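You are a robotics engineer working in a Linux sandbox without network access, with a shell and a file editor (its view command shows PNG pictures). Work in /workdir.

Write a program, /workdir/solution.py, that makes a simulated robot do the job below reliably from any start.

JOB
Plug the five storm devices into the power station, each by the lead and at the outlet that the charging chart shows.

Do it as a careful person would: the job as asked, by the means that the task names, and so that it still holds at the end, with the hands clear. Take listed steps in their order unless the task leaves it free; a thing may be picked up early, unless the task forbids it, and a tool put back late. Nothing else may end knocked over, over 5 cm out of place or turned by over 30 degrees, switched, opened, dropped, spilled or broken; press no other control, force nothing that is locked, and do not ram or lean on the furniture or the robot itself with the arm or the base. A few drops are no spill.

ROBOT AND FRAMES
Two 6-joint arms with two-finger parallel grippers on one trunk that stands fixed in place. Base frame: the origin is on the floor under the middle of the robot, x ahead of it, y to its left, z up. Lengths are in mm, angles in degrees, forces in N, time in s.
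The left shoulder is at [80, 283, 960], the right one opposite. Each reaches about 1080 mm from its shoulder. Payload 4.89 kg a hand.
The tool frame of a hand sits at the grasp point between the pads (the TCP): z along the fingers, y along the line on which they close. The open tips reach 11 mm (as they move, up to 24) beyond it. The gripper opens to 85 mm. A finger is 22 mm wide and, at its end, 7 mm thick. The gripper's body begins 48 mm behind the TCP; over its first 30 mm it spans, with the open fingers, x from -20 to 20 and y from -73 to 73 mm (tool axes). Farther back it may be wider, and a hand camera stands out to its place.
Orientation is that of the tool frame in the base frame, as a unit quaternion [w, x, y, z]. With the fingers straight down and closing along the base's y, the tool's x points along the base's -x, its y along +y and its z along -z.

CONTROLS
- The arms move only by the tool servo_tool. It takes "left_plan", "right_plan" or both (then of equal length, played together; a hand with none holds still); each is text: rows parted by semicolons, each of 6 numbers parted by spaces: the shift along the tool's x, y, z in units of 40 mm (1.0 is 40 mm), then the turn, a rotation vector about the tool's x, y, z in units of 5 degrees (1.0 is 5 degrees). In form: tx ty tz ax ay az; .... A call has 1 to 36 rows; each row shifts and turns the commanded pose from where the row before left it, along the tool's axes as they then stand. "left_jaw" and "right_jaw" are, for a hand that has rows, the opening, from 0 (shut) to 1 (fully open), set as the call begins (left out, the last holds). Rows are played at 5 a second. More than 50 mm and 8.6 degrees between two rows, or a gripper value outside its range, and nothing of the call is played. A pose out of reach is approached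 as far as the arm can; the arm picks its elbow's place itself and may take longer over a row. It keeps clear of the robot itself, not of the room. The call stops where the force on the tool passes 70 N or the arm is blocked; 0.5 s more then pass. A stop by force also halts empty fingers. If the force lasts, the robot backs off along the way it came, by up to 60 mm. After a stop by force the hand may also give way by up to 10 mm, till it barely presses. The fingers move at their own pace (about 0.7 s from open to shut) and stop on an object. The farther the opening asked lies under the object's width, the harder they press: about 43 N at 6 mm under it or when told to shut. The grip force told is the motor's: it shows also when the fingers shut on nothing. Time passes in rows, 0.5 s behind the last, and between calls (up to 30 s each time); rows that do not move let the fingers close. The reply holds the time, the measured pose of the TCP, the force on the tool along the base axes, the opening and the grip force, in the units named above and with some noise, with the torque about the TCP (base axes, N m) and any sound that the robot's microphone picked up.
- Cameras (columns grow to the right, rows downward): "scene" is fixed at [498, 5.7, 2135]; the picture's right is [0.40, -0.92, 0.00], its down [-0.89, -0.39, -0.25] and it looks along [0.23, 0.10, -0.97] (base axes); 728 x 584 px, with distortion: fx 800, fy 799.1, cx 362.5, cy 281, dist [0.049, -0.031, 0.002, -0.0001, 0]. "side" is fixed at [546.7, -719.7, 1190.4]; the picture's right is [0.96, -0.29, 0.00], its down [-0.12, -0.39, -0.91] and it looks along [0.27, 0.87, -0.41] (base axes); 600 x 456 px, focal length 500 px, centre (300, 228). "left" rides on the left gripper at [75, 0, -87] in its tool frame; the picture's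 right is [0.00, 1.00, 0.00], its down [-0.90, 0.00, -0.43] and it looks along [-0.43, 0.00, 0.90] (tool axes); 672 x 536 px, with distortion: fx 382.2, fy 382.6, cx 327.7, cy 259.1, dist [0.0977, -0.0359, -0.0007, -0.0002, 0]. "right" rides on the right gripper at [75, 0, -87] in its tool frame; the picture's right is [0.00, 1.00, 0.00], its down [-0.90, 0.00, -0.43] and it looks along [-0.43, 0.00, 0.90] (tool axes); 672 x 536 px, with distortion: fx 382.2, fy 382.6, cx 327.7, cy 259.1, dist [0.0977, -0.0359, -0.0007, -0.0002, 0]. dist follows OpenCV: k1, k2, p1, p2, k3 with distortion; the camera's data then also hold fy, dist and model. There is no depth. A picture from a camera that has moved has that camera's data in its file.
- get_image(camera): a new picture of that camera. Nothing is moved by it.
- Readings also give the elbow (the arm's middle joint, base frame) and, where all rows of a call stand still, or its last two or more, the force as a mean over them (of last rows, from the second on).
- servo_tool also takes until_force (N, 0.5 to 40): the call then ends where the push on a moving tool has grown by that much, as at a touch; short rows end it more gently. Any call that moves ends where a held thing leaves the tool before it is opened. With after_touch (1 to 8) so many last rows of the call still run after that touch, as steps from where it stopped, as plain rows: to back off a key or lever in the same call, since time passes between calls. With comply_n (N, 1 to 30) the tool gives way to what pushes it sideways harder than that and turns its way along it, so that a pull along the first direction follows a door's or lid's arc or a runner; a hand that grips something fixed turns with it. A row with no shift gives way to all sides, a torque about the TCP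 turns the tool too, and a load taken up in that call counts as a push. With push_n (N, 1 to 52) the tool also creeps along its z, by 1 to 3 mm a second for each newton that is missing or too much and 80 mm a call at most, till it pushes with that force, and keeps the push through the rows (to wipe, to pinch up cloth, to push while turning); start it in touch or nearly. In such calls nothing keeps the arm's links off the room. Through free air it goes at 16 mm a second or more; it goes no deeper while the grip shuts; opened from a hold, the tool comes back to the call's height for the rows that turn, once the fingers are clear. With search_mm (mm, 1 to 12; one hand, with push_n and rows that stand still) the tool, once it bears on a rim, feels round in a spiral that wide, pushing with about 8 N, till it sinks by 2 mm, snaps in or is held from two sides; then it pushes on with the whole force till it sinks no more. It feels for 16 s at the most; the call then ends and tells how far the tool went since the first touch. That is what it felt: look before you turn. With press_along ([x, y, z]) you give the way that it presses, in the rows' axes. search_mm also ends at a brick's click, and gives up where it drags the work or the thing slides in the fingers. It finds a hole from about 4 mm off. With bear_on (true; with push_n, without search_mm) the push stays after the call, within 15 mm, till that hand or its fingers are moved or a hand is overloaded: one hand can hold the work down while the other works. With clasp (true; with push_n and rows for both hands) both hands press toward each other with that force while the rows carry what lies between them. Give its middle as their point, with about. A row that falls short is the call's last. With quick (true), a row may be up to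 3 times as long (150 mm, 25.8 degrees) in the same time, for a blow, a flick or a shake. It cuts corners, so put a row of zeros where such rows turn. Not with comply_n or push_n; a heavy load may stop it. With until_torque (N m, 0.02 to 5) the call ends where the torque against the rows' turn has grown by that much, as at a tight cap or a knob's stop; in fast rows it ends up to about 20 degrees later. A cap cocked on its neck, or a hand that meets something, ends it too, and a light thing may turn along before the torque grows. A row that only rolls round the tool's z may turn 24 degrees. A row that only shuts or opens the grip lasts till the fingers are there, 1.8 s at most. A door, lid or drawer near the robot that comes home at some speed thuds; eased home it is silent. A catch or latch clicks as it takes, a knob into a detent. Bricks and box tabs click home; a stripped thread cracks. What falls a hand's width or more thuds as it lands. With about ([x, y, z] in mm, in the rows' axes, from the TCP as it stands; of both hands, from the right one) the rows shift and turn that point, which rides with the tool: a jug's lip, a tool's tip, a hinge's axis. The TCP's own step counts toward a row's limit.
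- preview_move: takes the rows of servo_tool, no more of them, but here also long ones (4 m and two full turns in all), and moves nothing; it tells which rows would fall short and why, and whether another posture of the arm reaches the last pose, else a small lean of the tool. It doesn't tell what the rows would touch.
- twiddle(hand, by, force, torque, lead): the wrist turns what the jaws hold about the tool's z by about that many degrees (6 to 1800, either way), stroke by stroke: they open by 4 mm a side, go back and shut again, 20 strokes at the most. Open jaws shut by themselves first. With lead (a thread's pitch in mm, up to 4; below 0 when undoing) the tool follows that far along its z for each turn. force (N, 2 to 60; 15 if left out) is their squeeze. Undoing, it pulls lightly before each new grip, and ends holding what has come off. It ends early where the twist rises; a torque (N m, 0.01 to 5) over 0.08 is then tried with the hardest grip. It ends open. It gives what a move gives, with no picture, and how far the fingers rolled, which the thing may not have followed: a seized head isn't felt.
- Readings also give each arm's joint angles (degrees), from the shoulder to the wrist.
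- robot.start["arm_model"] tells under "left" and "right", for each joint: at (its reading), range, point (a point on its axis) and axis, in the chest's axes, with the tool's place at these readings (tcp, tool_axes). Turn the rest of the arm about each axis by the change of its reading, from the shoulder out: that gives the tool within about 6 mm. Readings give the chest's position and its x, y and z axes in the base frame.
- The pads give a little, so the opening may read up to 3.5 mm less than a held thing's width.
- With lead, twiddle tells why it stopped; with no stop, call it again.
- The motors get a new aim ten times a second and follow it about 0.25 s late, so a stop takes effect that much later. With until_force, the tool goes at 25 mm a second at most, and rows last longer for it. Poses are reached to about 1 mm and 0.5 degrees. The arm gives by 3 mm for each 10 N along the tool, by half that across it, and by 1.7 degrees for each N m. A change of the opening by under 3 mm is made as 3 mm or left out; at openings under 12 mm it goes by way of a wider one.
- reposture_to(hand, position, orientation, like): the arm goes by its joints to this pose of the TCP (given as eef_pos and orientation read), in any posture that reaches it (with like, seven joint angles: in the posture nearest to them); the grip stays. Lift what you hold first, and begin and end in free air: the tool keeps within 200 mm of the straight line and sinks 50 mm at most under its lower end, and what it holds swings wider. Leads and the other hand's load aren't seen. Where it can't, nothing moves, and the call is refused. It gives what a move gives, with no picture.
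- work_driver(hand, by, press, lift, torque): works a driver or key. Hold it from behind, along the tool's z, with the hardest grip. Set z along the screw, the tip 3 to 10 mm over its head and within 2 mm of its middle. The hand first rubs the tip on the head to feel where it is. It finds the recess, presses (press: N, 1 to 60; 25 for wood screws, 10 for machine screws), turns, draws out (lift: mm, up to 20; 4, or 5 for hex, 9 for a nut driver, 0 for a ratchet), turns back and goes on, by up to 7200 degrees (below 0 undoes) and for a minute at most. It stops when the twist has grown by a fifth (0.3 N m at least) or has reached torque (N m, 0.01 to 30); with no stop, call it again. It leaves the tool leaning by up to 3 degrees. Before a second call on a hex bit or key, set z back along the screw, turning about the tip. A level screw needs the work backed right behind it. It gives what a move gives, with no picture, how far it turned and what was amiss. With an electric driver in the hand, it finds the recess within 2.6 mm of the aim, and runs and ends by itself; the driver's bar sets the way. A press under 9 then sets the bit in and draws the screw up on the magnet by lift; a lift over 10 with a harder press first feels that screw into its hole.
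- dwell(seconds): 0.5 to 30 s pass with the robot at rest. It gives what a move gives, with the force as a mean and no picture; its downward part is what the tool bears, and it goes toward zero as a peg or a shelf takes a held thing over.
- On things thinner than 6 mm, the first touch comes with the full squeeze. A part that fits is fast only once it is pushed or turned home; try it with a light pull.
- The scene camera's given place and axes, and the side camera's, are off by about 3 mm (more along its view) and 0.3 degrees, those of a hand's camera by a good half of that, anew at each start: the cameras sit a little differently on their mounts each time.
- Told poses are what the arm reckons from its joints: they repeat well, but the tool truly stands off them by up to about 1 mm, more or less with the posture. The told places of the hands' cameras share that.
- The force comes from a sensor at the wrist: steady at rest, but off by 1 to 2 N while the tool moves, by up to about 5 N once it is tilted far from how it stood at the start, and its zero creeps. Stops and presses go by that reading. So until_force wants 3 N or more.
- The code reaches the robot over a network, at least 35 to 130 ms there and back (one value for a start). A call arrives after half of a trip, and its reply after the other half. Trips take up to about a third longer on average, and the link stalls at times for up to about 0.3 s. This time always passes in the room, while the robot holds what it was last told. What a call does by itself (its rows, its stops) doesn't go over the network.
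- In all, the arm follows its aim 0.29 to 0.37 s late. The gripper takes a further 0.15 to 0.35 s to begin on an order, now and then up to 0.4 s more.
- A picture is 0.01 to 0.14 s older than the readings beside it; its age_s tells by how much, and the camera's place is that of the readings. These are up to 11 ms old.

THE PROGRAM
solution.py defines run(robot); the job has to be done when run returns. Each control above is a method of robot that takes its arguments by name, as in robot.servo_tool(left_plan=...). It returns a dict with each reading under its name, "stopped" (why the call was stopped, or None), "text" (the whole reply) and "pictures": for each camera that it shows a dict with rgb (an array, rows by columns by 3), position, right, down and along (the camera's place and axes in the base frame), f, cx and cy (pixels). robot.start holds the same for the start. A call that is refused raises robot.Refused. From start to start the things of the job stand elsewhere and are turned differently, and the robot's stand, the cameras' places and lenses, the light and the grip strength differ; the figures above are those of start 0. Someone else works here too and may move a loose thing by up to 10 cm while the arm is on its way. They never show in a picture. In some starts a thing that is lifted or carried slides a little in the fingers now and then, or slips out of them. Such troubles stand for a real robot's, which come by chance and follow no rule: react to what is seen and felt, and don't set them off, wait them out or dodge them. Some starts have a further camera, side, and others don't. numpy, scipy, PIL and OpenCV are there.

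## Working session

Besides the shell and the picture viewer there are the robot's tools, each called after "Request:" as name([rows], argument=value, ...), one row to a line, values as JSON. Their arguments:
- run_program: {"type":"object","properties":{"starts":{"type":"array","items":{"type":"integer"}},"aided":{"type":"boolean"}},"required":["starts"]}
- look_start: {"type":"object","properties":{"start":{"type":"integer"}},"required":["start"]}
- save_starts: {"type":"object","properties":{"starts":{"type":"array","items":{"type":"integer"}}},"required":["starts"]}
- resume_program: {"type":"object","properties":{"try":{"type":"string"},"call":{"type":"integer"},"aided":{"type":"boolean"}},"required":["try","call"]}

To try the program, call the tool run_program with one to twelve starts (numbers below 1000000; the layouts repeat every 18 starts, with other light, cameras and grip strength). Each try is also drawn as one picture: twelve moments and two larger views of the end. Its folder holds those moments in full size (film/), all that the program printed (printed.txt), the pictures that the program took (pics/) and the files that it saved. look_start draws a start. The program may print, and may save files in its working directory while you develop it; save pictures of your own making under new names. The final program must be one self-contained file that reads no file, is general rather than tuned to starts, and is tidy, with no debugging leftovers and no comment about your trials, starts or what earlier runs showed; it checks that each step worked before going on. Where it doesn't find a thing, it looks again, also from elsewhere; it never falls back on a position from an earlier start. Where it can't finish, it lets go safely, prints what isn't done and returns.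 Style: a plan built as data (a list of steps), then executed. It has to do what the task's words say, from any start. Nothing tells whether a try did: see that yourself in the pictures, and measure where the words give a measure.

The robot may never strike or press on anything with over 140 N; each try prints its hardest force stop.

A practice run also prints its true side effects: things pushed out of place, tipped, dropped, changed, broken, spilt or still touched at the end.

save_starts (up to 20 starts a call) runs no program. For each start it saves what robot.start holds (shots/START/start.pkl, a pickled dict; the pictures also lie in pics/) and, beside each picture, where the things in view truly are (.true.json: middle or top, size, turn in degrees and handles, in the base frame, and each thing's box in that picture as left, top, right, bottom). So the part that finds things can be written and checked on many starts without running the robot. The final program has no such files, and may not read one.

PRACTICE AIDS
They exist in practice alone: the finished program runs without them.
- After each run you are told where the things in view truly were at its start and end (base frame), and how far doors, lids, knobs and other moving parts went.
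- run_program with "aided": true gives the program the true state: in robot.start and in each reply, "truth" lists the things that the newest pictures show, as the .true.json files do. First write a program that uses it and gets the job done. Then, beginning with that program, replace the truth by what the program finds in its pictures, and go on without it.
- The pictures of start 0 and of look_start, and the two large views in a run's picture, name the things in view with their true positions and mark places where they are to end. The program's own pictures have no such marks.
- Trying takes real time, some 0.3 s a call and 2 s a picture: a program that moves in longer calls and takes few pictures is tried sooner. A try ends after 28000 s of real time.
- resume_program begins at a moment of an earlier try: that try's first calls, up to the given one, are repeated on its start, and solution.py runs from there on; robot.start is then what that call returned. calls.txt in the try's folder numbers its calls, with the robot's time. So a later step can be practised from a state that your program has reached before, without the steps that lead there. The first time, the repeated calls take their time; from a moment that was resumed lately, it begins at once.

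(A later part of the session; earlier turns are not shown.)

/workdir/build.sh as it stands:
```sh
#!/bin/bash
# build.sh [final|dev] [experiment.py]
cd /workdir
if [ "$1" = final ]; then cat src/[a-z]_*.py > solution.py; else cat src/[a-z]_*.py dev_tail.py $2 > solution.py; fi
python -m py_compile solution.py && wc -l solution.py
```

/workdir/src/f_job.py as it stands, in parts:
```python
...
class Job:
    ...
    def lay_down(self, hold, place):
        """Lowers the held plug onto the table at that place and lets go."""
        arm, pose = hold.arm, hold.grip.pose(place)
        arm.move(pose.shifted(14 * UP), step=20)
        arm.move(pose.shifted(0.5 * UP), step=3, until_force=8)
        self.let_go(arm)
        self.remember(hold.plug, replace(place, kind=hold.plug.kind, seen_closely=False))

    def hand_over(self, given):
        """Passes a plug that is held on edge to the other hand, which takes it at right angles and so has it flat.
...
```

```bash
cd /workdir && sed -n 1,310p src/f_job.py
```

```text
# ---------------------------------------------------------------- the job

TABLE_GUESS = 740
AHEAD = heading(0)
LEAD_ORDER = ("blue", "red", "green", "white", "orange")
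CLICKED, STUCK, MISSED = "clicked", "stuck", "missed"
NUDGES = ((0, 0), (-2, 0), (2, 3), (-4, 0), (4, 6))     # rise, and tilt with it


@dataclass
class Hold:
    """A plug in a hand, and where it was taken from."""
    arm: Arm
    plug: Plug
    grip: Grip

    def lasts(self):
        return abs(self.arm.opening - self.plug.width) < 1.5


class Job:
    def __init__(self, robot):
        self.arms = [Arm(robot, "left"), Arm(robot, "right")]
        self.table = TABLE_GUESS
        self.devices = {}                                       # by kind, as last seen
        self.stops = {}                                         # by kind: how far ahead it stands when seated
        self.loose = {colour: [] for colour in LEAD_COLOURS}    # the plugs that lie on the table
        self.clicks = {}                                        # by socket: pops heard before its click
        self.awkward = None                                     # the plug that last failed, as it then lay
        self.staying = set()                                    # the arms that need not make way

    def pops(self):
        """How often a plug has been heard to come out of a socket."""
        return sum(arm.heard.count("pop") for arm in self.arms)

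    # ------------------------------------------------------------ getting about

    def front(self):
        """How far ahead the row of devices begins."""
        return min(device.foot[0] for device in self.devices.values())

    def meeting(self, plug):
        """A point of the table, on the plug's side of it, over which both hands can work."""
        return np.array([self.front() - 150, np.clip(plug.foot[1], -80, 80), self.table])

    def other(self, arm):
        return self.arms[arm is self.arms[0]]

    def best_arm(self, *poses):
        return max(self.arms, key=lambda arm: min(arm.spare_reach(pose) for pose in poses))

    def room(self, pose, opening):
        return clearance(pose, opening, self.devices.values())

    def fits(self, pose, opening):
        return self.best_arm(pose).spare_reach(pose) > 0 and self.room(pose, opening) > 3

    def fly(self, arm, goal, opening):
        """Takes an empty hand to the goal, over everything on the table; the other hand makes way."""
        self.park(self.other(arm))
        self.staying.discard(arm)
        return self._cross(arm, goal, opening)

    def park(self, arm):
        if arm not in self.staying:
            self._cross(arm, Pose(np.array([520, 430 * arm.sign, self.table + 240]), tilt=15), OPEN)
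            self.staying.add(arm)

    def _cross(self, arm, goal, opening):
        for height in (110, 200):
            start, end = (arm.drawn_in(pose.shifted(max(self.table + height - pose.tip[2], 0) * UP))
                          for pose in (arm.pose, goal))
            if min(self.room(start.towards(end, part), OPEN) for part in np.linspace(0, 1, 12)) > 8:
                break
        if start.tip[2] > arm.pose.tip[2] + 5:
            arm.move(start, step=30)
        return arm.move(end, arm.drawn_in(goal), opening=opening, step=40, hold=2)

    def look(self, arm, pose):
        self.fly(arm, pose, OPEN)
        return arm.view(self.table)

    def look_ahead(self, point, back, above, tilt, yaw=0.0):
        """A view of the point from a camera that far back from it and that far above it."""
        pose = Pose.putting(CAMERA, point - back * heading(yaw) + above * UP, yaw, tilt)
        return self.look(self.best_arm(pose), pose)

    def look_down(self, arm, point):
        camera = np.array([min(point[0], self.front() - 70), point[1] - 20 * arm.sign, self.table + 235])
        return self.look(arm, Pose.putting(CAMERA, camera, 90 * arm.sign, -10))

    def look_along(self, x, height, tilt):
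        """Views of the whole table, from left to right."""
        return [self.look(self.arms[y < 0], Pose(np.array([x, y, self.table + height]), tilt=tilt))
                for y in (400, 200, 0, -200, -400)]

    # ------------------------------------------------------------ getting to know the scene

    def check_cameras(self):
        for arm in self.arms:
            for x, y in ((720, 400), (700, 250), (680, 100)):
                self.fly(arm, Pose(np.array([x, y * arm.sign, self.table + 200]), tilt=-10), OPEN)
                pose = arm.measured()
                error = mount_error(arm.picture(), pose.tcp, pose.axes)
                if error is not None:
                    arm.mount = error
                    break
        return True

    def feel_table(self):
        arm = self.arms[0]
        view = self.look(arm, Pose(np.array([640, 200, self.table + 240]), tilt=10))
        spots = lattice(np.arange(660, 770, 5), np.arange(50, 400, 5), [self.table])
        patch = lattice(np.arange(-16, 17, 4), np.arange(-22, 23, 4), [0])
        bare = view.sample(view.masks["table"] * view.free, spots[:, None] + patch).mean(1)
        spot = Pose(spots[np.argmax(bare)])
        self.fly(arm, spot.shifted(45 * UP), 14)
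        if arm.move(spot.shifted(-100 * UP), step=2, until_force=4):
            return False
        self.table = arm.pose.tip[2]
        return True

    def find_devices(self):
        """Looks along the whole table for the devices, from a second distance if need be."""
        views, places = [], lattice(np.arange(700, 1000, 8), np.arange(-600, 640, 8))
        for stand in ((640, 238, 18), (700, 280, 8)):
            views += self.look_along(*stand)
            if all([self.note(find_device(views, kind, places)) for kind in DEVICES]):
                return True
        return False

    def find_leads(self):
        """Looks along the whole table for the loose plugs, and from above too if some are missing."""
        self.loose = {colour: [] for colour in LEAD_COLOURS}

        def all_found(views):
            for view in views:
                for colour in filter(self.free_ends, LEAD_COLOURS):
                    seen = find_plugs(view, colour, self.free_ends(colour), self.devices.values(),
                                      (self.front() - 100, view.origin[1]), 210)
                    self.loose[colour] = distinct(self.loose[colour] + seen)
            return all(sum(plug.fit > 0.45 for plug in self.loose[colour]) >= len(self.free_ends(colour))
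                       for colour in LEAD_COLOURS)

        return all_found(self.look_along(640, 238, 18)) or all_found(
            [self.look_down(self.arms[y < 0], (self.front(), y)) for y in (500, 330, 160, 0, -160, -330, -500)])

    def note(self, device):
        """Remembers where a device has been seen."""
        if device is not None:
            known = self.devices.get(device.kind, device)
            device = self.devices[device.kind] = replace(device, taken=known.taken)
        return device

    def is_taken(self, kind, index):
        return kind in self.devices and index in self.devices[kind].taken

    def free_ends(self, colour):
        """The kinds of this lead's plugs that are in no socket yet."""
        return [kind.sockets[index][0] for kind, index in LEAD_SOCKETS[colour] if not self.is_taken(kind, index)]

    def mark(self, kind, index, taken):
        device = self.devices[kind]
        self.devices[kind] = replace(device, taken=tuple(i for i in device.taken if i != index) + (index,) * taken)

    def locate(self, kind):
        """Looks for a device where it last stood, then all along the table."""
        for again in (False, True):
            if again:
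                self.find_devices()
            if kind in self.devices:
                foot = self.devices[kind].foot
                view = self.look_ahead(foot, 210, 260, 21)
                places = foot[:2] + lattice(np.arange(-120, 81, 6), np.arange(-110, 111, 6))
                device = find_device([view], kind, places)
                if device is not None:
                    return self.note(align_face(view, device))
        return None

    def sight(self, kind, index):
        """The device as a close look at this socket shows it; None unless the socket is there and empty."""
        device = self.devices.get(kind)
        if device is None:
            return None
        view = self.look_ahead(device.socket(index), 140, 135, 30, device.yaw)
        device = find_socket(view, align_face(view, device), index, (10, 6))
        return self.note(device) if device and (kind is not STATION or shows_an_end(view, device)) else None

    # ------------------------------------------------------------ seating the devices

    def slide_back(self, device, squaring):
        """Pushes a device with the fingertips till it stops; returns where its foot should then be, or None."""
        gap = 14 + 20 * abs(np.tan(np.radians(device.yaw)))
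        start = Pose.putting([-11, 0, 0], device.foot - gap * AHEAD + 22 * UP, 0, 15)
        arm = self.best_arm(start.shifted(50 * AHEAD))
        force = 36 if device.kind is STATION else 7
        self.fly(arm, start.shifted(80 * UP), 28)
        if not arm.move(start, step=5, until_force=8):
            return None
        gone = 0.0
        while gone < 150:
            before = gone
            arm.move(start.shifted((gone + 60) * AHEAD), step=2, until_force=force)
            gone = (arm.pose.tip - start.tip) @ AHEAD
            if gone - before < 3:
                break
        if squaring:
            slant = np.sin(np.radians(device.yaw))
            arm.move(arm.pose.shifted([2 + 40 * abs(slant), device.kind.depth * slant, 0]), step=1.5, until_force=20)
        arm.move(arm.pose.shifted(-15 * AHEAD), arm.pose.shifted(30 * (UP - AHEAD)), step=15)
        return device.foot + (gone - gap) * AHEAD

    def seat(self, kind):
        """Slides a device squarely back against its stop, so that it can take the push of a plug."""
        device, at_stop = self.locate(kind), False
        for _ in range(3):
            if device is None:
                return False
            stop = self.slide_back(device, squaring=at_stop)
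            if stop is not None:
                self.note(replace(device, foot=stop))
            device = self.locate(kind)
            at_stop = device is not None and stop is not None and abs(device.foot[0] - stop[0]) < 12
            if at_stop:
                self.stops[kind] = device.foot[0]
                if abs(device.yaw) < 2.6:
                    break
        return at_stop

    def ready(self, kind, index):
        """The device, seated and with this socket closely seen, or None."""
        device = self.sight(kind, index) or (self.locate(kind) and self.sight(kind, index))
        if device and not device.taken and (self.stops.get(kind, np.inf) - device.foot[0] > 12 or abs(device.yaw) > 4):
            self.seat(kind)
            return self.sight(kind, index)
        return device

    # ------------------------------------------------------------ picking a plug

    def expected_plug(self, colour, device, index):
        """The loose plug of this lead that is meant for the socket, as last seen."""
        kind = device.kind.sockets[index][0]
        plugs = [plug for plug in self.loose[colour] if plug.kind is kind or not plug.seen_closely]
        if kind is ROUND and device.kind is STATION:
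            partner = self.devices.get(next(other for _, lead, other in CHART if lead == colour), device)
            return max(plugs[:2], key=lambda plug: abs(plug.foot[1] - partner.foot[1]), default=None)
        return min(plugs, key=lambda plug: plug.kind is not kind, default=None)

    def remember(self, old, *new):
        """Puts newer sightings of a lead's plugs in the place of an older one."""
        self.loose[old.colour] = [*new] + [plug for plug in self.loose[old.colour] if all(
            np.linalg.norm(plug.foot - other.foot) > 16 for other in (old, *new))]

    def watch(self, colour, device, index):
        """The plug for this socket as a close look shows it, with what lies about it; None if it isn't found."""
        searches = 2
        for _ in range(9):
            expected = self.expected_plug(colour, device, index)
            if expected is None:
                if not searches:
                    break
                searches -= 1
                self.find_leads()
                continue
            view = self.look_down(self.best_arm(DEEP.pose(expected), DEEP.at_socket(device, index)), expected.foot)
            seen = find_plugs(view, colour, self.free_ends(colour), self.devices.values(), expected.foot, 120, True)
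            seen = [plug for plug in seen if plug.fit > 0.3 + 0.1 * searches]
            near = [plug for plug in seen if np.linalg.norm(plug.foot - expected.foot) < 30]
            self.remember(expected, *(near or [replace(plug, seen_closely=False) for plug in seen]))
            if near and (near[0].kind is device.kind.sockets[index][0] or near[0].on_edge):
                return Clutter(view, near[0], self.devices.values())
        return None

    def carrier(self, plug, grip, device, index, margin=0):
        """The arm that can take the plug with this grip and see it to the socket, or None.

        A plug that lies on its edge gets there by way of the other hand."""
        first, last = grip.pose(plug), (TAKING if plug.on_edge else grip).at_socket(device, index, 8)
        pushers = self.arms[::-1] if plug.on_edge else self.arms
        spare = {arm: min(arm.spare_reach(first) - margin, pusher.spare_reach(last))
                 for arm, pusher in zip(self.arms, pushers)}
        arm = max(spare, key=spare.get)
        return arm if spare[arm] > 0 and self.fits(first, plug.width + 2 * GAP) else None

    def close_on(self, arm, pose, width):
        """Brings the fingers down on both sides of a plug and shuts them. False where something is in the way."""
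        if not self.fly(arm, pose.drawn_back(45), width + 2 * GAP):
            return False
        arm.set_fingers(width + 2 * GAP)
        arm.settle(pose.drawn_back(18), step=12)
        arm.move(pose, step=5, hold=1)
        if arm.measured().tip[2] - pose.tip[2] > 3.2:
            return False
        arm.set_fingers(0)
        return True

    def grasp(self, arm, plug, grip):
        """Lifts a plug off the table. The opening tells which plug it is, and whether it lay on its edge."""
        pose = grip.pose(plug)
        if self.close_on(arm, pose, WIDE.width if plug.on_edge else plug.width):
            ways = [replace(plug, kind=kind, on_edge=on_edge)
                    for kind in self.free_ends(plug.colour) for on_edge in (False, True)]
            hold = Hold(arm, min(ways, key=lambda way: abs(way.width - arm.opening)),
                        replace(grip, low=grip.low + arm.measured().tip[2] - pose.tip[2]))
            if hold.lasts() and arm.move(pose.shifted(14 * UP), step=7) and hold.lasts():
                return hold
        self.let_go(arm)
        self.awkward = plug
        return None
```

```bash
cd /workdir && sed -n 310,606p src/f_job.py
```

```text
        return None

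    def let_go(self, arm):
        arm.set_fingers(min(max(arm.opening, 12) + 2 * GAP, OPEN))
        arm.move(arm.pose.drawn_back(45), step=15)

    def lay_down(self, hold, place):
        """Lowers the held plug onto the table at that place and lets go."""
        arm, pose = hold.arm, hold.grip.pose(place)
        arm.move(pose.shifted(14 * UP), step=20)
        arm.move(pose.shifted(0.5 * UP), step=3, until_force=8)
        self.let_go(arm)
        self.remember(hold.plug, replace(place, kind=hold.plug.kind, seen_closely=False))

    def hand_over(self, given):
        """Passes a plug that is held on edge to the other hand, which takes it at right angles and so has it flat.

        Failing that, it is laid back and the result is None."""
        giver, taker, foot = given.arm, self.other(given.arm), self.meeting(given.plug)
        taken = Hold(taker, replace(given.plug, foot=foot, yaw=0, on_edge=False), TAKING)
        offer, take = (hold.grip.aloft(hold.plug, foot + 60 * UP, -45 * hold.arm.sign) for hold in (given, taken))
        if giver.settle(giver.pose.shifted(30 * UP), offer, step=15) and given.lasts():
            self.staying.add(giver)
            passed = self.close_on(taker, take, taken.plug.width) and taken.lasts()
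            self.staying.discard(giver)
            leaving = giver if passed else taker
            self.let_go(leaving)
            self.park(leaving)
            if passed:
                self.remember(given.plug, taken.plug)
                return taken
        self.lay_down(given, given.plug)
        return None

    def tow(self, clutter):
        """Draws a plug away from the devices by its lead, under a fingertip. False where there is no room to."""
        plug = clutter.plug
        starts = (Pose.putting([7, 0, 0], point, 0, tilt) for point in clutter.lead_points() for tilt in (15, 30))
        start = next((pose for pose in starts if self.fits(pose, 0)), None)
        if start is None:
            return False
        way = (start.tip - plug.foot) * [1, 1, 0]
        way = way / np.linalg.norm(way) + np.interp(plug.foot[0], (680, 780), (1.0, -1.5)) * AHEAD
        way = 60 * way / np.linalg.norm(way)
        arm = self.best_arm(start)
        self.fly(arm, start.drawn_back(45), 0)
        arm.settle(start.drawn_back(12), step=12)
        arm.move(start.shifted(-6 * UP), step=2, until_force=3)
        arm.move(arm.pose.shifted(way), step=5, push_n=4)
        arm.move(arm.pose.drawn_back(45), step=15)
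        self.remember(plug, replace(plug, foot=plug.foot + 0.7 * way))
        return True

    def shift(self, clutter, device, index):
        """Lays a plug where it can be taken cleanly. False where the hand has no room to take it."""
        plug = clutter.plug
        grips = [Grip(ahead, 4, 4.3, turn) for turn in (0, 180) for ahead in range(-14, 15, 2)]
        grip = min((grip for grip in grips if self.fits(grip.pose(plug), WIDE.width + 2 * GAP)), default=None,
                   key=lambda g: clutter.in_the_way(g) + 0.1 * g.ahead ** 2 + 0.2 * max(abs(g.pose(plug).yaw), 100)
                   + 0.05 * g.turn)
        if grip is None:
            return False
        arm = self.best_arm(grip.pose(plug))
        yaw, margin = np.clip(plug.yaw, -100, 100), 0
        if plug.on_edge:        # both hands have to reach it, even if its lead springs back
            yaw, margin, foot = 0, 45, self.meeting(plug)
            clutter = Clutter(self.look_down(arm, foot), replace(plug, foot=foot), self.devices.values())
        station = self.devices[STATION].foot
        slack = max(np.linalg.norm(plug.foot - station) + 5, 300)
        place = next((place for place in clutter.clear_places((yaw, 0.7 * yaw))
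                      if np.linalg.norm(place.foot - station) < slack and arm.spare_reach(grip.pose(place)) > 0
                      and self.room(grip.pose(place), 26) > 8
                      and self.carrier(place, grips_for(place)[0], device, index, margin)), None)
        if place is None:
            return False
        hold = self.grasp(arm, plug, grip)
        if hold:
            self.lay_down(hold, place)
        return True

    def pick(self, colour, device, index):
        """Takes the plug for this socket, after freeing it if need be. None where that fails."""
        for tolerance in (15, 15, 20, 30, 50, 90, 200):
            clutter = self.watch(colour, device, index)
            if clutter is None:
                return None
            plug, awkward, self.awkward = clutter.plug, self.awkward, None
            failed_here = awkward is not None and np.linalg.norm(awkward.foot - plug.foot) < 12
            if failed_here and awkward.on_edge != plug.on_edge:     # the fingers know better than the picture
                plug = clutter.plug = replace(plug, on_edge=awkward.on_edge)
            elif (failed_here or clutter.on_top() > tolerance) and self.tow(clutter):
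                continue
            grips = [grip for grip in grips_for(plug) if self.carrier(plug, grip, device, index)
                     and max(clutter.against(), clutter.in_the_way(grip)) < tolerance]
            if not grips:
                if not self.shift(clutter, device, index):
                    self.tow(clutter)
                continue
            hold = self.grasp(self.carrier(plug, grips[0], device, index), plug, grips[0])
            if hold and (hold.plug.kind, hold.plug.on_edge) != (device.kind.sockets[index][0], plug.on_edge):
                self.lay_down(hold, plug)
                self.awkward = hold.plug
            elif hold and (hold := self.hand_over(hold) if plug.on_edge else hold):
                return hold
        return None

    # ------------------------------------------------------------ plugging in

    def route(self, hold, device, index):
        """The way from where the plug lay to the socket. It turns while still low, so that the lead folds flat."""
        start = hold.grip.pose(hold.plug).shifted(14 * UP)
        end = hold.grip.at_socket(device, index, -hold.plug.kind.pin - STAND_OFF)
        away = start.shifted(min(device.foot[0] - 75 - start.tip[0], 0) * AHEAD)
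        turned = replace(end, tip=away.tip + (end.tip - away.tip) * [0, 0.12, 0])
        over = end.shifted(24 * UP)
        rising = replace(over, tip=np.array([*turned.towards(over, 0.4).tip[:2], over.tip[2]]))
        return [hold.arm.drawn_in(pose) for pose in (start, away, turned, rising, over)] + [end]

    def bring(self, hold, route, device, index):
        """Carries the plug before the socket, and returns the view from there; None where that fails.

        If it has scooped up another lead, it is drawn out from under it, nose down, and brought over it."""
        arm, end = hold.arm, route[-1]
        nose_down = replace(end.shifted(-70 * AHEAD), tilt=end.tilt - 35)
        low = nose_down.shifted([-30, 0, self.table + 24 - end.tip[2]])
        shedding = [*map(arm.drawn_in, (nose_down, low, end.shifted([-100, 0, 50]), end.shifted(35 * UP))), end]
        for way in (route, shedding, shedding):
            if not (arm.settle(*way, step=18) and hold.lasts()):
                break
            view = arm.view(self.table)
            if not shows_rider(view, hold.plug.colour, device, index):
                return view
        return None

    def push(self, arm, ahead, trial):
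        """Pushes a held plug on in small steps, giving way sideways. True once it clicks.

        A trial ends early where the plug stands on the socket's rim."""
        snaps, rest = arm.heard.count("snap"), arm.force
        loads, places, aside = [0.0], [arm.pose.tip @ ahead], np.zeros(3)
        for _ in range(26):
            moved = arm.move(arm.pose.shifted(2 * ahead + 0.1 * aside), hold=2)
            if arm.heard.count("snap") > snaps:
                arm.move(arm.pose.shifted(np.interp((rest - arm.force) @ ahead, (22, 40), (3, 0)) * ahead), hold=2)
                return True
            felt = arm.force - rest
            loads.append(max(-felt @ ahead, loads[-1]))
            places.append(arm.measured().tip @ ahead)
            aside = (felt - (felt @ ahead) * ahead) * (loads[-1] > 3)
            sunk = np.interp(16, loads, places) - np.interp(5, loads, places)
            if not moved or arm.opening < 8 or loads[-1] > 48 or (trial and loads[-1] > 16 and sunk < 1.4):
                break
        return False

    def press_home(self, hold, device, index, view):
        """Tries the held plug in the socket, a little higher or lower each time: CLICKED, STUCK or MISSED."""
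        arm, ahead, left = hold.arm, heading(device.yaw), heading(device.yaw + 90)
        socket, lookout = device.socket(index), arm.pose
        pin = hold.grip.at_socket(device, index, -hold.plug.kind.pin).local(socket)
        seen = find_socket(view, device, index, (6, 6))
        for rise, tilt in NUDGES:
            if seen is not None:
                socket = socket + (seen.socket(index) - socket) @ left * left
            start = Pose.putting(pin, socket + rise * UP - 2 * ahead, device.yaw, hold.grip.tilt + tilt)
            if arm.settle(start, step=4) and self.push(arm, ahead, trial=True):
                return CLICKED
            if not hold.lasts():
                return STUCK
            drawn_out = start.shifted((2 - STAND_OFF) * ahead)
            arm.move(drawn_out, lookout, step=5, hold=2)
            before, seen = seen, find_socket(arm.view(self.table), device, index, (6, 6))
            if before and not seen and device.kind is not STATION:      # the pin has drawn the device along
                arm.move(drawn_out, step=5)
                return CLICKED if self.push(arm, ahead, trial=False) else STUCK
            if not seen:
                break
        return MISSED

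    def leave_plugged(self, arm, kind, index, clicked):
        """Lets go of a plug that is, or may be, in its socket."""
        self.mark(kind, index, True)
        self.clicks[kind, index] = self.pops() if clicked else None
        arm.move(arm.measured())
        self.let_go(arm)

    def insert(self, hold, device, index):
        """Carries the plug to the socket and pushes it home; failing that, puts it back."""
        arm, route = hold.arm, self.route(hold, device, index)
        view = self.bring(hold, route, device, index)
        outcome = self.press_home(hold, device, index, view) if view else MISSED
        if outcome != MISSED:
            self.remember(hold.plug)
            self.leave_plugged(arm, device.kind, index, outcome == CLICKED)
            return
        reached = np.argmin([np.linalg.norm(pose.tip - arm.pose.tip) for pose in route])
        if hold.lasts() and arm.move(*route[reached::-1], step=18) and hold.lasts():
            self.lay_down(hold, hold.plug)
            self.awkward = hold.plug
        else:
            self.remember(hold.plug, replace(hold.plug, foot=np.array([*arm.pose.tip[:2], self.table])))
            self.let_go(arm)

    def press_again(self, kind, index):
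        """Takes a plug that may sit loosely in its socket and pushes it on firmly."""
        device = self.devices[kind]
        pose = DEEP.at_socket(device, index, -2)
        arm = self.best_arm(pose)
        had_clicked = self.clicks[kind, index] is not None
        held = self.close_on(arm, pose, kind.sockets[index][0].width) and arm.opening > 8
        clicked = held and (self.push(arm, heading(device.yaw), trial=False) or had_clicked)
        self.leave_plugged(arm, kind, index, clicked)

    def is_plugged(self, colour, kind, index):
        device = self.devices[kind]
        return shows_plug(self.look_ahead(device.socket(index), 85, 225, 8, device.yaw), colour, device, index)

    def connect(self, colour, kind, index):
        """Sees to it that one end of a lead is in its socket, and has clicked there."""
        for tries_left in range(4, -1, -1):
            if self.is_taken(kind, index):
                clicked = self.clicks[kind, index] == self.pops()
                if clicked and self.is_plugged(colour, kind, index):
                    return True
                self.locate(kind)
                if self.sight(kind, index):
                    self.mark(kind, index, False)
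                elif not self.is_plugged(colour, kind, index):
                    break
                elif clicked or not tries_left:
                    return clicked
                else:
                    self.press_again(kind, index)
                    continue
            device = tries_left and self.ready(kind, index)
            hold = device and self.pick(colour, device, index)
            if not hold:
                break
            self.insert(hold, device, index)
        return False

    def release(self):
        """Puts down whatever the hands hold."""
        for arm in self.arms:
            if arm.opening < 20:
                arm.pose = arm.measured()
                self.let_go(arm)

    def finish(self):
        for arm in self.arms:
            self.park(arm)


@dataclass(frozen=True)
class Step:
    words: str
    action: Callable
    arguments: tuple = ()
    vital: bool = False     # nothing can follow where it fails
    aim: bool = False       # it is a part of the job, not a means to it


def make_plan():
    leads = sorted(CHART, key=lambda line: LEAD_ORDER.index(line[1]))
    connections = [
        *[Step(f"plug the {colour} lead into outlet {outlet}", Job.connect, (colour, STATION, outlet - 1), aim=True)
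          for outlet, colour, _ in leads],
        *[Step(f"plug the {colour} lead into the {kind.name}", Job.connect, (colour, kind, 0), aim=True)
          for _, colour, kind in leads],
    ]
    return [
        Step("check the cameras", Job.check_cameras),
        Step("find the table's top", Job.feel_table, vital=True),
        Step("find the devices", Job.find_devices, vital=True),
        *[Step(f"seat the {kind.name}", Job.seat, (kind,)) for kind in DEVICES],
        Step("find the leads", Job.find_leads),
        *connections,
        *connections,       # the second round inspects each socket, and makes good what is amiss
    ]


def run(robot):
    job, plan = Job(robot), make_plan()
    done = {step: False for step in plan if step.vital or step.aim}
    for step in plan:
        try:
            worked = step.action(job, *step.arguments)
        except robot.Refused:
            worked = False
            job.release()
        if step in done:
            done[step] = worked
        if step.vital and not worked:
            break
    job.finish()
    for step, worked in done.items():
        if not worked:
            print(f"Not done: {step.words}.")
```

```bash
cd /workdir && python - <<'EOF'
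p='src/f_job.py'
s=open(p).read()
old='''            if hold and (hold.plug.kind, hold.plug.on_edge) != (device.kind.sockets[index][0], plug.on_edge):
                self.lay_down(hold, plug)
                self.awkward = hold.plug
            elif hold and (hold := self.hand_over(hold) if plug.on_edge else hold):
                return hold
        return None
'''
new='''            if hold is None:
                continue
            if (hold.plug.kind, hold.plug.on_edge) != (device.kind.sockets[index][0], plug.on_edge):
                self.lay_down(hold, plug)
                self.awkward = hold.plug
                continue
            if plug.on_edge:
                hold = self.hand_over(hold)
            if hold:
                return hold
        return None
'''
assert old in s
open(p,'w').write(s.replace(old,new))
EOF
./build.sh final && rm -rf src_v4 && cp -r src src_v4 && md5sum solution.py && python -m pyflakes solution.py; awk 'length>120' solution.py | wc -l
```

```text
1396 solution.py
91427cfbae4d7f83418d72fa9c3b72bc  solution.py
0
python3.13: No module named pyflakes
```

Request:
run_program(starts=[90,91,92,93,94,95,96,97,98,99,102,104], aided=false)

```text
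start 90: the program ran to its end; ended at 949 s after 522 calls; force stops 0; side effects: none; picture: runs/063_start90/film.png
truly, at the start (base frame, mm): red lead middle [758.0, 177.0, 742.0]; red wide plug middle [772.0, -64.0, 745.0], turned -176.0 degrees; red narrow plug middle [745.0, 417.0, 745.0], turned 3.0 degrees; blue lead middle [826.0, 84.0, 742.0]; blue wide plug middle [825.0, 355.0, 745.0], turned 0.0 degrees; blue narrow plug middle [828.0, -187.0, 745.0], turned -180.0 degrees; green lead middle [717.0, 54.0, 742.0]; green wide plug middle [701.0, 355.0, 745.0], turned 3.0 degrees; green narrow plug middle [731.0, -246.0, 745.0], turned -177.0 degrees; white lead middle [715.0, 154.0, 743.0]; white round plug middle [771.0, -136.0, 746.0], turned -169.0 degrees; white round plug middle [666.0, 446.0, 746.0], turned 6.0 degrees; orange lead middle [655.0, -34.0, 742.0]; orange round plug middle [656.0, 188.0, 746.0], turned 0.0 degrees; orange round plug middle [656.0, -256.0, 746.0], turned 180.0 degrees; weather radio middle [878.0, 286.0, 810.0], turned -94.0 degrees
truly, at the end (base frame, mm): red lead middle [737.0, 222.0, 756.0]; red wide plug middle [856.0, 163.0, 786.0], turned -89.0 degrees; red narrow plug middle [855.0, 262.0, 770.0], turned -91.0 degrees; blue lead middle [726.0, -5.0, 752.0]; blue wide plug middle [856.0, 121.0, 785.0], turned -89.0 degrees; blue narrow plug middle [855.0, -113.0, 762.0], turned -90.0 degrees; green lead middle [743.0, -62.0, 752.0]; green wide plug middle [856.0, 80.0, 786.0], turned -91.0 degrees; green narrow plug middle [855.0, -278.0, 763.0], turned -92.0 degrees; white lead middle [730.0, 227.0, 754.0]; white round plug middle [857.0, 38.0, 786.0], turned -90.0 degrees;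 white round plug middle [856.0, 426.0, 764.0], turned -88.0 degrees; orange lead middle [746.0, -99.0, 758.0]; orange round plug middle [857.0, -4.0, 786.0], turned -90.0 degrees; orange round plug middle [857.0, -195.0, 766.0], turned -90.0 degrees

start 91: the program ran to its end; ended at 965 s after 520 calls; force stops 0; side effects: none; picture: runs/063_start91/film.png
truly, at the start (base frame, mm): red lead middle [718.0, 86.0, 743.0]; red wide plug middle [782.0, -142.0, 745.0], turned -179.0 degrees; red narrow plug middle [654.0, 313.0, 745.0], turned 4.0 degrees; blue lead middle [798.0, -31.0, 742.0]; blue wide plug middle [802.0, 241.0, 745.0], turned -1.0 degrees; blue narrow plug middle [795.0, -301.0, 745.0], turned 179.0 degrees; green lead middle [745.0, -113.0, 743.0]; green wide plug middle [766.0, 186.0, 745.0], turned -4.0 degrees; green narrow plug middle [721.0, -412.0, 745.0], turned 176.0 degrees; white lead middle [706.0, 83.0, 742.0]; white round plug middle [712.0, -217.0, 746.0], turned -179.0 degrees; white round plug middle [698.0, 380.0, 746.0], turned 10.0 degrees; orange lead middle [652.0, -213.0, 742.0]; orange round plug middle [678.0, 7.0, 746.0], turned -7.0 degrees; orange round plug middle [628.0, -433.0, 746.0], turned 173.0 degrees; battery fan middle [911.0, 347.0, 821.0], turned -86.0 degrees
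truly, at the end (base frame, mm): red lead middle [742.0, 122.0, 754.0]; red wide plug middle [856.0, 65.0, 786.0], turned -89.0 degrees; red narrow plug middle [855.0, 170.0, 770.0], turned -91.0 degrees; blue lead middle [731.0, -76.0, 751.0]; blue wide plug middle [856.0, 24.0, 786.0], turned -92.0 degrees; blue narrow plug middle [855.0, -208.0, 762.0], turned -90.0 degrees; green lead middle [727.0, -171.0, 752.0]; green wide plug middle [856.0, -19.0, 786.0], turned -90.0 degrees; green narrow plug middle [855.0, -361.0, 763.0], turned -91.0 degrees; white lead middle [736.0, 139.0, 754.0]; white round plug middle [857.0, -60.0, 786.0], turned -90.0 degrees; white round plug middle [857.0, 348.0, 764.0], turned -90.0 degrees; orange lead middle [746.0, -184.0, 757.0]; orange round plug middle [857.0, -102.0, 786.0], turned -90.0 degrees; orange round plug middle [857.0, -282.0, 767.0], turned -90.0 degrees

start 92: the program ran to its end; ended at 1182 s after 718 calls; force stops 0; side effects: none; picture: runs/063_start92/film.png
truly, at the start (base frame, mm): red lead middle [752.0, 116.0, 742.0]; red wide plug middle [795.0, -119.0, 747.0], turned -175.0 degrees; red narrow plug middle [704.0, 351.0, 745.0], turned 10.0 degrees; blue lead middle [803.0, -60.0, 742.0]; blue wide plug middle [813.0, 212.0, 745.0], turned -2.0 degrees; blue narrow plug middle [772.0, -326.0, 746.0], turned 159.0 degrees; green lead middle [780.0, -218.0, 742.0]; green wide plug middle [780.0, 81.0, 748.0], turned -7.0 degrees; green narrow plug middle [815.0, -515.0, 745.0], turned -175.0 degrees; white lead middle [703.0, -13.0, 743.0]; white round plug middle [637.0, -305.0, 746.0], turned 166.0 degrees; white round plug middle [759.0, 279.0, 746.0], turned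 -1.0 degrees; orange lead middle [656.0, -182.0, 742.0]; orange round plug middle [628.0, 37.0, 746.0], turned 8.0 degrees; orange round plug middle [690.0, -399.0, 746.0], turned -179.0 degrees
truly, at the end (base frame, mm): red lead middle [768.0, 166.0, 751.0]; red wide plug middle [856.0, 53.0, 786.0], turned -91.0 degrees; red narrow plug middle [842.0, 144.0, 745.0], turned -163.0 degrees; blue lead middle [733.0, -82.0, 751.0]; blue wide plug middle [856.0, 11.0, 786.0], turned -91.0 degrees; blue narrow plug middle [855.0, -202.0, 762.0], turned -89.0 degrees; green lead middle [727.0, -216.0, 752.0]; green wide plug middle [856.0, -31.0, 786.0], turned -91.0 degrees; green narrow plug middle [855.0, -399.0, 763.0], turned -90.0 degrees; white lead middle [738.0, 117.0, 752.0]; white round plug middle [857.0, -73.0, 786.0], turned -90.0 degrees; white round plug middle [856.0, 331.0, 764.0], turned -90.0 degrees; orange lead middle [744.0, -200.0, 757.0]; orange round plug middle [857.0, -115.0, 786.0], turned -90.0 degrees; orange round plug middle [856.0, -287.0, 766.0], turned -91.0 degrees
Not done: plug the red lead into the weather radio.

start 93: the program ran to its end; ended at 884 s after 517 calls; force stops 0; side effects: none; picture: runs/063_start93/film.png
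truly, at the start (base frame, mm): red lead middle [792.0, 118.0, 742.0]; red wide plug middle [772.0, -122.0, 745.0], turned 178.0 degrees; red narrow plug middle [807.0, 358.0, 745.0], turned -1.0 degrees; blue lead middle [809.0, 0.0, 742.0]; blue wide plug middle [833.0, 270.0, 745.0], turned -10.0 degrees; blue narrow plug middle [801.0, -270.0, 745.0], turned 180.0 degrees; green lead middle [717.0, -41.0, 743.0]; green wide plug middle [652.0, 253.0, 745.0], turned 12.0 degrees; green narrow plug middle [782.0, -334.0, 745.0], turned -168.0 degrees; white lead middle [727.0, -21.0, 742.0]; white round plug middle [723.0, -311.0, 746.0], turned -158.0 degrees; white round plug middle [725.0, 276.0, 746.0], turned -2.0 degrees; orange lead middle [650.0, -207.0, 742.0]; orange round plug middle [635.0, 15.0, 746.0], turned 4.0 degrees; orange round plug middle [666.0, -428.0, 746.0], turned -176.0 degrees
truly, at the end (base frame, mm): red lead middle [733.0, 124.0, 756.0]; red wide plug middle [856.0, 64.0, 786.0], turned -89.0 degrees; red narrow plug middle [855.0, 169.0, 770.0], turned -90.0 degrees; blue lead middle [744.0, -33.0, 754.0]; blue wide plug middle [856.0, 22.0, 786.0], turned -91.0 degrees; blue narrow plug middle [855.0, -191.0, 762.0], turned -90.0 degrees; green lead middle [749.0, -159.0, 752.0]; green wide plug middle [856.0, -20.0, 786.0], turned -91.0 degrees; green narrow plug middle [855.0, -380.0, 763.0], turned -91.0 degrees; white lead middle [754.0, 103.0, 753.0]; white round plug middle [857.0, -62.0, 786.0], turned -90.0 degrees; white round plug middle [857.0, 336.0, 764.0], turned -90.0 degrees; orange lead middle [747.0, -198.0, 757.0]; orange round plug middle [857.0, -104.0, 786.0], turned -90.0 degrees; orange round plug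 middle [856.0, -300.0, 767.0], turned -91.0 degrees

start 94: the program ran to its end; ended at 1106 s after 630 calls; force stops 0; side effects: none; picture: runs/063_start94/film.png
truly, at the start (base frame, mm): red lead middle [772.0, 181.0, 742.0]; red wide plug middle [793.0, -59.0, 745.0], turned -175.0 degrees; red narrow plug middle [751.0, 420.0, 745.0], turned 5.0 degrees; blue lead middle [813.0, -57.0, 742.0]; blue wide plug middle [814.0, 214.0, 745.0], turned 0.0 degrees; blue narrow plug middle [813.0, -327.0, 745.0], turned 180.0 degrees; green lead middle [768.0, -9.0, 742.0]; green wide plug middle [749.0, 291.0, 747.0], turned 5.0 degrees; green narrow plug middle [778.0, -309.0, 745.0], turned -178.0 degrees; white lead middle [663.0, -46.0, 742.0]; white round plug middle [616.0, -341.0, 746.0], turned 175.0 degrees; white round plug middle [694.0, 251.0, 746.0], turned -7.0 degrees; orange lead middle [665.0, -199.0, 743.0]; orange round plug middle [631.0, 19.0, 746.0], turned 8.0 degrees; orange round plug middle [696.0, -419.0, 746.0], turned -171.0 degrees; searchlight middle [900.0, -292.0, 794.0], turned -92.0 degrees
truly, at the end (base frame, mm): red lead middle [734.0, 124.0, 754.0]; red wide plug middle [856.0, 64.0, 786.0], turned -90.0 degrees; red narrow plug middle [855.0, 178.0, 770.0], turned -90.0 degrees; blue lead middle [730.0, -102.0, 752.0]; blue wide plug middle [856.0, 22.0, 786.0], turned -90.0 degrees; blue narrow plug middle [855.0, -209.0, 762.0], turned -89.0 degrees; green lead middle [737.0, -171.0, 752.0]; green wide plug middle [856.0, -20.0, 786.0], turned -90.0 degrees; green narrow plug middle [855.0, -384.0, 763.0], turned -91.0 degrees; white lead middle [755.0, 104.0, 758.0]; white round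 plug middle [857.0, -62.0, 786.0], turned -89.0 degrees; white round plug middle [857.0, 337.0, 764.0], turned -90.0 degrees; orange lead middle [754.0, -171.0, 758.0]; orange round plug middle [856.0, -103.0, 786.0], turned -91.0 degrees; orange round plug middle [857.0, -292.0, 766.0], turned -90.0 degrees

start 95: the program ran to its end; ended at 967 s after 554 calls; force stops 0; side effects: none; picture: runs/063_start95/film.png
truly, at the start (base frame, mm): red lead middle [789.0, 124.0, 742.0]; red wide plug middle [779.0, -118.0, 745.0], turned 178.0 degrees; red narrow plug middle [799.0, 364.0, 745.0], turned -2.0 degrees; blue lead middle [822.0, -136.0, 742.0]; blue wide plug middle [828.0, 135.0, 745.0], turned -1.0 degrees; blue narrow plug middle [816.0, -406.0, 745.0], turned 179.0 degrees; green lead middle [731.0, -126.0, 742.0]; green wide plug middle [706.0, 171.0, 745.0], turned 7.0 degrees; green narrow plug middle [769.0, -422.0, 745.0], turned -174.0 degrees; white lead middle [748.0, -48.0, 743.0]; white round plug middle [724.0, -348.0, 746.0], turned 175.0 degrees; white round plug middle [770.0, 253.0, 746.0], turned -4.0 degrees; orange lead middle [662.0, -228.0, 742.0]; orange round plug middle [638.0, -7.0, 746.0], turned 6.0 degrees; orange round plug middle [687.0, -448.0, 746.0], turned -174.0 degrees; battery fan middle [879.0, 344.0, 821.0], turned -75.0 degrees
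truly, at the end (base frame, mm): red lead middle [733.0, 125.0, 758.0]; red wide plug middle [856.0, 55.0, 786.0], turned -90.0 degrees; red narrow plug middle [854.0, 169.0, 771.0], turned -90.0 degrees; blue lead middle [726.0, -102.0, 751.0]; blue wide plug middle [856.0, 13.0, 786.0], turned -90.0 degrees; blue narrow plug middle [855.0, -205.0, 762.0], turned -90.0 degrees; green lead middle [725.0, -204.0, 753.0]; green wide plug middle [856.0, -29.0, 786.0], turned -90.0 degrees; green narrow plug middle [855.0, -389.0, 763.0], turned -90.0 degrees; white lead middle [741.0, 134.0, 752.0]; white round plug middle [857.0, -71.0, 786.0], turned -90.0 degrees; white round plug middle [857.0, 346.0, 764.0], turned -90.0 degrees; orange lead middle [745.0, -200.0, 757.0]; orange round plug middle [857.0, -113.0, 786.0], turned -90.0 degrees; orange round plug middle [857.0, -292.0, 766.0], turned -90.0 degrees

start 96: the program ran to its end; ended at 988 s after 550 calls; force stops 0; side effects: none; picture: runs/063_start96/film.png
truly, at the start (base frame, mm): red lead middle [783.0, 202.0, 743.0]; red wide plug middle [809.0, -36.0, 748.0], turned -169.0 degrees; red narrow plug middle [792.0, 440.0, 745.0], turned -1.0 degrees; blue lead middle [816.0, -56.0, 742.0]; blue wide plug middle [823.0, 215.0, 745.0], turned -1.0 degrees; blue narrow plug middle [810.0, -326.0, 745.0], turned 179.0 degrees; green lead middle [780.0, 45.0, 742.0]; green wide plug middle [807.0, 344.0, 745.0], turned -2.0 degrees; green narrow plug middle [763.0, -253.0, 745.0], turned 175.0 degrees; white lead middle [701.0, 126.0, 742.0]; white round plug middle [734.0, -174.0, 746.0], turned -174.0 degrees; white round plug middle [670.0, 426.0, 746.0], turned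 6.0 degrees; orange lead middle [621.0, -61.0, 742.0]; orange round plug middle [637.0, 161.0, 746.0], turned -4.0 degrees; orange round plug middle [607.0, -282.0, 746.0], turned 176.0 degrees; weather radio middle [895.0, 295.0, 810.0], turned -90.0 degrees
truly, at the end (base frame, mm): red lead middle [742.0, 202.0, 756.0]; red wide plug middle [856.0, 169.0, 786.0], turned -89.0 degrees; red narrow plug middle [855.0, 270.0, 770.0], turned -90.0 degrees; blue lead middle [727.0, -7.0, 752.0]; blue wide plug middle [856.0, 128.0, 786.0], turned -90.0 degrees; blue narrow plug middle [855.0, -107.0, 762.0], turned -90.0 degrees; green lead middle [752.0, -47.0, 752.0]; green wide plug middle [856.0, 86.0, 786.0], turned -91.0 degrees; green narrow plug middle [855.0, -271.0, 763.0], turned -90.0 degrees; white lead middle [737.0, 236.0, 753.0]; white round plug middle [857.0, 44.0, 786.0], turned -90.0 degrees; white round plug middle [857.0, 449.0, 764.0], turned -90.0 degrees; orange lead middle [746.0, -90.0, 758.0]; orange round plug middle [857.0, 2.0, 786.0], turned -90.0 degrees; orange round plug middle [857.0, -190.0, 766.0], turned -90.0 degrees

start 97: the program ran to its end; ended at 936 s after 512 calls; force stops 0; side effects: none; picture: runs/063_start97/film.png
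truly, at the start (base frame, mm): red lead middle [784.0, 82.0, 742.0]; red wide plug middle [776.0, -160.0, 745.0], turned 178.0 degrees; red narrow plug middle [791.0, 322.0, 745.0], turned -2.0 degrees; blue lead middle [804.0, -123.0, 742.0]; blue wide plug middle [812.0, 148.0, 745.0], turned -2.0 degrees; blue narrow plug middle [795.0, -393.0, 745.0], turned 178.0 degrees; green lead middle [749.0, -177.0, 742.0]; green wide plug middle [701.0, 119.0, 745.0], turned 9.0 degrees; green narrow plug middle [794.0, -472.0, 745.0], turned -170.0 degrees; white lead middle [666.0, 3.0, 742.0]; white round plug middle [642.0, -298.0, 746.0], turned 175.0 degrees; white round plug middle [692.0, 303.0, 746.0], turned -5.0 degrees; orange lead middle [728.0, -158.0, 743.0]; orange round plug middle [775.0, 56.0, 746.0], turned -7.0 degrees; orange round plug middle [707.0, -376.0, 746.0], turned 178.0 degrees; searchlight middle [877.0, -288.0, 794.0], turned -89.0 degrees
truly, at the end (base frame, mm): red lead middle [756.0, 68.0, 759.0]; red wide plug middle [856.0, 64.0, 786.0], turned -90.0 degrees; red narrow plug middle [855.0, 169.0, 770.0], turned -90.0 degrees; blue lead middle [736.0, -130.0, 751.0]; blue wide plug middle [856.0, 22.0, 786.0], turned -90.0 degrees; blue narrow plug middle [855.0, -203.0, 762.0], turned -88.0 degrees; green lead middle [734.0, -198.0, 752.0]; green wide plug middle [856.0, -19.0, 786.0], turned -91.0 degrees; green narrow plug middle [855.0, -374.0, 763.0], turned -90.0 degrees; white lead middle [753.0, 103.0, 755.0]; white round plug middle [857.0, -62.0, 786.0], turned -90.0 degrees; white round plug middle [857.0, 333.0, 764.0], turned -90.0 degrees; orange lead middle [754.0, -168.0, 757.0]; orange round plug middle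 [857.0, -103.0, 786.0], turned -90.0 degrees; orange round plug middle [857.0, -287.0, 766.0], turned -90.0 degrees

start 98: the program ran to its end; ended at 1070 s after 603 calls; force stops 0; side effects: none; picture: runs/063_start98/film.png
truly, at the start (base frame, mm): red lead middle [735.0, 118.0, 742.0]; red wide plug middle [775.0, -121.0, 745.0], turned -171.0 degrees; red narrow plug middle [696.0, 355.0, 745.0], turned 9.0 degrees; blue lead middle [804.0, -136.0, 742.0]; blue wide plug middle [817.0, 135.0, 745.0], turned -3.0 degrees; blue narrow plug middle [792.0, -406.0, 745.0], turned 177.0 degrees; green lead middle [722.0, -8.0, 742.0]; green wide plug middle [691.0, 292.0, 745.0], turned 6.0 degrees; green narrow plug middle [754.0, -307.0, 745.0], turned -174.0 degrees; white lead middle [677.0, 69.0, 742.0]; white round plug middle [729.0, -228.0, 746.0], turned -170.0 degrees; white round plug middle [626.0, 367.0, 746.0], turned 10.0 degrees; orange lead middle [686.0, -151.0, 742.0]; orange round plug middle [661.0, 70.0, 746.0], turned 7.0 degrees; orange round plug middle [713.0, -371.0, 746.0], turned -173.0 degrees; battery fan middle [865.0, 323.0, 821.0], turned -90.0 degrees
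truly, at the end (base frame, mm): red lead middle [736.0, 119.0, 756.0]; red wide plug middle [856.0, 64.0, 786.0], turned -90.0 degrees; red narrow plug middle [855.0, 170.0, 770.0], turned -90.0 degrees; blue lead middle [732.0, -114.0, 752.0]; blue wide plug middle [856.0, 22.0, 786.0], turned -90.0 degrees; blue narrow plug middle [855.0, -202.0, 762.0], turned -89.0 degrees; green lead middle [730.0, -178.0, 752.0]; green wide plug middle [856.0, -20.0, 786.0], turned -89.0 degrees; green narrow plug middle [855.0, -380.0, 763.0], turned -91.0 degrees; white lead middle [730.0, 125.0, 753.0]; white round plug middle [857.0, -62.0, 786.0], turned -90.0 degrees; white round plug middle [857.0, 323.0, 764.0], turned -90.0 degrees; orange lead middle [746.0, -198.0, 758.0]; orange round plug middle [857.0, -104.0, 786.0], turned -91.0 degrees; orange round plug middle [856.0, -290.0, 767.0], turned -91.0 degrees

start 99: the program ran to its end; ended at 995 s after 573 calls; force stops 0; side effects: none; picture: runs/063_start99/film.png
truly, at the start (base frame, mm): red lead middle [815.0, 150.0, 742.0]; red wide plug middle [769.0, -80.0, 746.0], turned 151.0 degrees; red narrow plug middle [834.0, 388.0, 745.0], turned -7.0 degrees; blue lead middle [770.0, -54.0, 743.0]; blue wide plug middle [834.0, 209.0, 746.0], turned -12.0 degrees; blue narrow plug middle [723.0, -318.0, 745.0], turned 168.0 degrees; green lead middle [802.0, -194.0, 742.0]; green wide plug middle [771.0, 105.0, 745.0], turned 0.0 degrees; green narrow plug middle [836.0, -493.0, 745.0], turned -174.0 degrees; white lead middle [706.0, 126.0, 742.0]; white round plug middle [718.0, -176.0, 746.0], turned -178.0 degrees; white round plug middle [695.0, 428.0, 746.0], turned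 2.0 degrees; orange lead middle [646.0, -134.0, 742.0]; orange round plug middle [613.0, 85.0, 746.0], turned 9.0 degrees; orange round plug middle [680.0, -353.0, 746.0], turned -171.0 degrees; walkie-talkie middle [910.0, -392.0, 823.0], turned -92.0 degrees
truly, at the end (base frame, mm): red lead middle [761.0, 65.0, 760.0]; red wide plug middle [856.0, 51.0, 786.0], turned -89.0 degrees; red narrow plug middle [855.0, 158.0, 771.0], turned 90.0 degrees; blue lead middle [738.0, -107.0, 757.0]; blue wide plug middle [856.0, 9.0, 785.0], turned -90.0 degrees; blue narrow plug middle [855.0, -202.0, 762.0], turned -89.0 degrees; green lead middle [728.0, -206.0, 753.0]; green wide plug middle [856.0, -32.0, 786.0], turned -90.0 degrees; green narrow plug middle [855.0, -392.0, 763.0], turned -91.0 degrees; white lead middle [738.0, 126.0, 755.0]; white round plug middle [857.0, -75.0, 786.0], turned -90.0 degrees; white round plug middle [857.0, 335.0, 764.0], turned -90.0 degrees; orange lead middle [744.0, -200.0, 759.0]; orange round plug middle [857.0, -117.0, 786.0], turned -90.0 degrees; orange round plug middle [857.0, -284.0, 766.0], turned -90.0 degrees

start 102: the program ran to its end; ended at 1094 s after 593 calls; force stops 0; side effects: none; picture: runs/063_start102/film.png
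truly, at the start (base frame, mm): red lead middle [773.0, 125.0, 742.0]; red wide plug middle [772.0, -117.0, 745.0], turned 180.0 degrees; red narrow plug middle [775.0, 365.0, 745.0], turned 0.0 degrees; blue lead middle [802.0, -64.0, 743.0]; blue wide plug middle [819.0, 205.0, 745.0], turned -4.0 degrees; blue narrow plug middle [781.0, -333.0, 745.0], turned 175.0 degrees; green lead middle [802.0, -110.0, 742.0]; green wide plug middle [764.0, 189.0, 748.0], turned 10.0 degrees; green narrow plug middle [834.0, -408.0, 745.0], turned -173.0 degrees; white lead middle [678.0, 56.0, 742.0]; white round plug middle [650.0, -245.0, 746.0], turned 176.0 degrees; white round plug middle [708.0, 356.0, 746.0], turned -6.0 degrees; orange lead middle [637.0, -174.0, 742.0]; orange round plug middle [626.0, 48.0, 746.0], turned 3.0 degrees; orange round plug middle [653.0, -395.0, 746.0], turned -175.0 degrees; weather radio middle [873.0, 199.0, 810.0], turned -87.0 degrees
truly, at the end (base frame, mm): red lead middle [744.0, 87.0, 756.0]; red wide plug middle [856.0, 72.0, 786.0], turned -90.0 degrees; red narrow plug middle [855.0, 173.0, 770.0], turned -90.0 degrees; blue lead middle [723.0, -90.0, 752.0]; blue wide plug middle [856.0, 30.0, 786.0], turned -90.0 degrees; blue narrow plug middle [855.0, -193.0, 762.0], turned -90.0 degrees; green lead middle [752.0, -162.0, 752.0]; green wide plug middle [856.0, -11.0, 786.0], turned -92.0 degrees; green narrow plug middle [855.0, -389.0, 763.0], turned -88.0 degrees; white lead middle [731.0, 137.0, 753.0]; white round plug middle [857.0, -54.0, 786.0], turned -90.0 degrees; white round plug middle [857.0, 333.0, 764.0], turned -90.0 degrees; orange lead middle [747.0, -193.0, 757.0]; orange round plug middle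 [857.0, -95.0, 786.0], turned -90.0 degrees; orange round plug middle [857.0, -295.0, 766.0], turned -90.0 degrees

start 104: the program ran to its end; ended at 967 s after 538 calls; force stops 0; side effects: none; picture: runs/063_start104/film.png
truly, at the start (base frame, mm): red lead middle [740.0, 91.0, 743.0]; red wide plug middle [801.0, -143.0, 746.0], turned -161.0 degrees; red narrow plug middle [692.0, 327.0, 745.0], turned 11.0 degrees; blue lead middle [823.0, -29.0, 742.0]; blue wide plug middle [819.0, 243.0, 745.0], turned 1.0 degrees; blue narrow plug middle [828.0, -299.0, 745.0], turned -179.0 degrees; green lead middle [771.0, -173.0, 742.0]; green wide plug middle [762.0, 122.0, 745.0], turned 12.0 degrees; green narrow plug middle [776.0, -470.0, 745.0], turned -178.0 degrees; white lead middle [692.0, 96.0, 742.0]; white round plug middle [724.0, -203.0, 746.0], turned -175.0 degrees; white round plug middle [672.0, 396.0, 746.0], turned 5.0 degrees; orange lead middle [739.0, -90.0, 743.0]; orange round plug middle [699.0, 127.0, 746.0], turned 13.0 degrees; orange round plug middle [790.0, -304.0, 746.0], turned -171.0 degrees; battery fan middle [875.0, 352.0, 821.0], turned -76.0 degrees
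truly, at the end (base frame, mm): red lead middle [746.0, 74.0, 755.0]; red wide plug middle [856.0, 63.0, 786.0], turned -88.0 degrees; red narrow plug middle [855.0, 164.0, 770.0], turned -90.0 degrees; blue lead middle [768.0, -77.0, 752.0]; blue wide plug middle [856.0, 22.0, 786.0], turned -90.0 degrees; blue narrow plug middle [855.0, -195.0, 762.0], turned -90.0 degrees; green lead middle [747.0, -178.0, 751.0]; green wide plug middle [856.0, -20.0, 786.0], turned -91.0 degrees; green narrow plug middle [855.0, -365.0, 763.0], turned -89.0 degrees; white lead middle [752.0, 123.0, 755.0]; white round plug middle [857.0, -62.0, 786.0], turned -89.0 degrees; white round plug middle [857.0, 354.0, 764.0], turned -91.0 degrees; orange lead middle [759.0, -161.0, 759.0]; orange round plug middle [857.0, -103.0, 786.0], turned -91.0 degrees; orange round plug middle [856.0, -286.0, 767.0], turned -90.0 degrees
```

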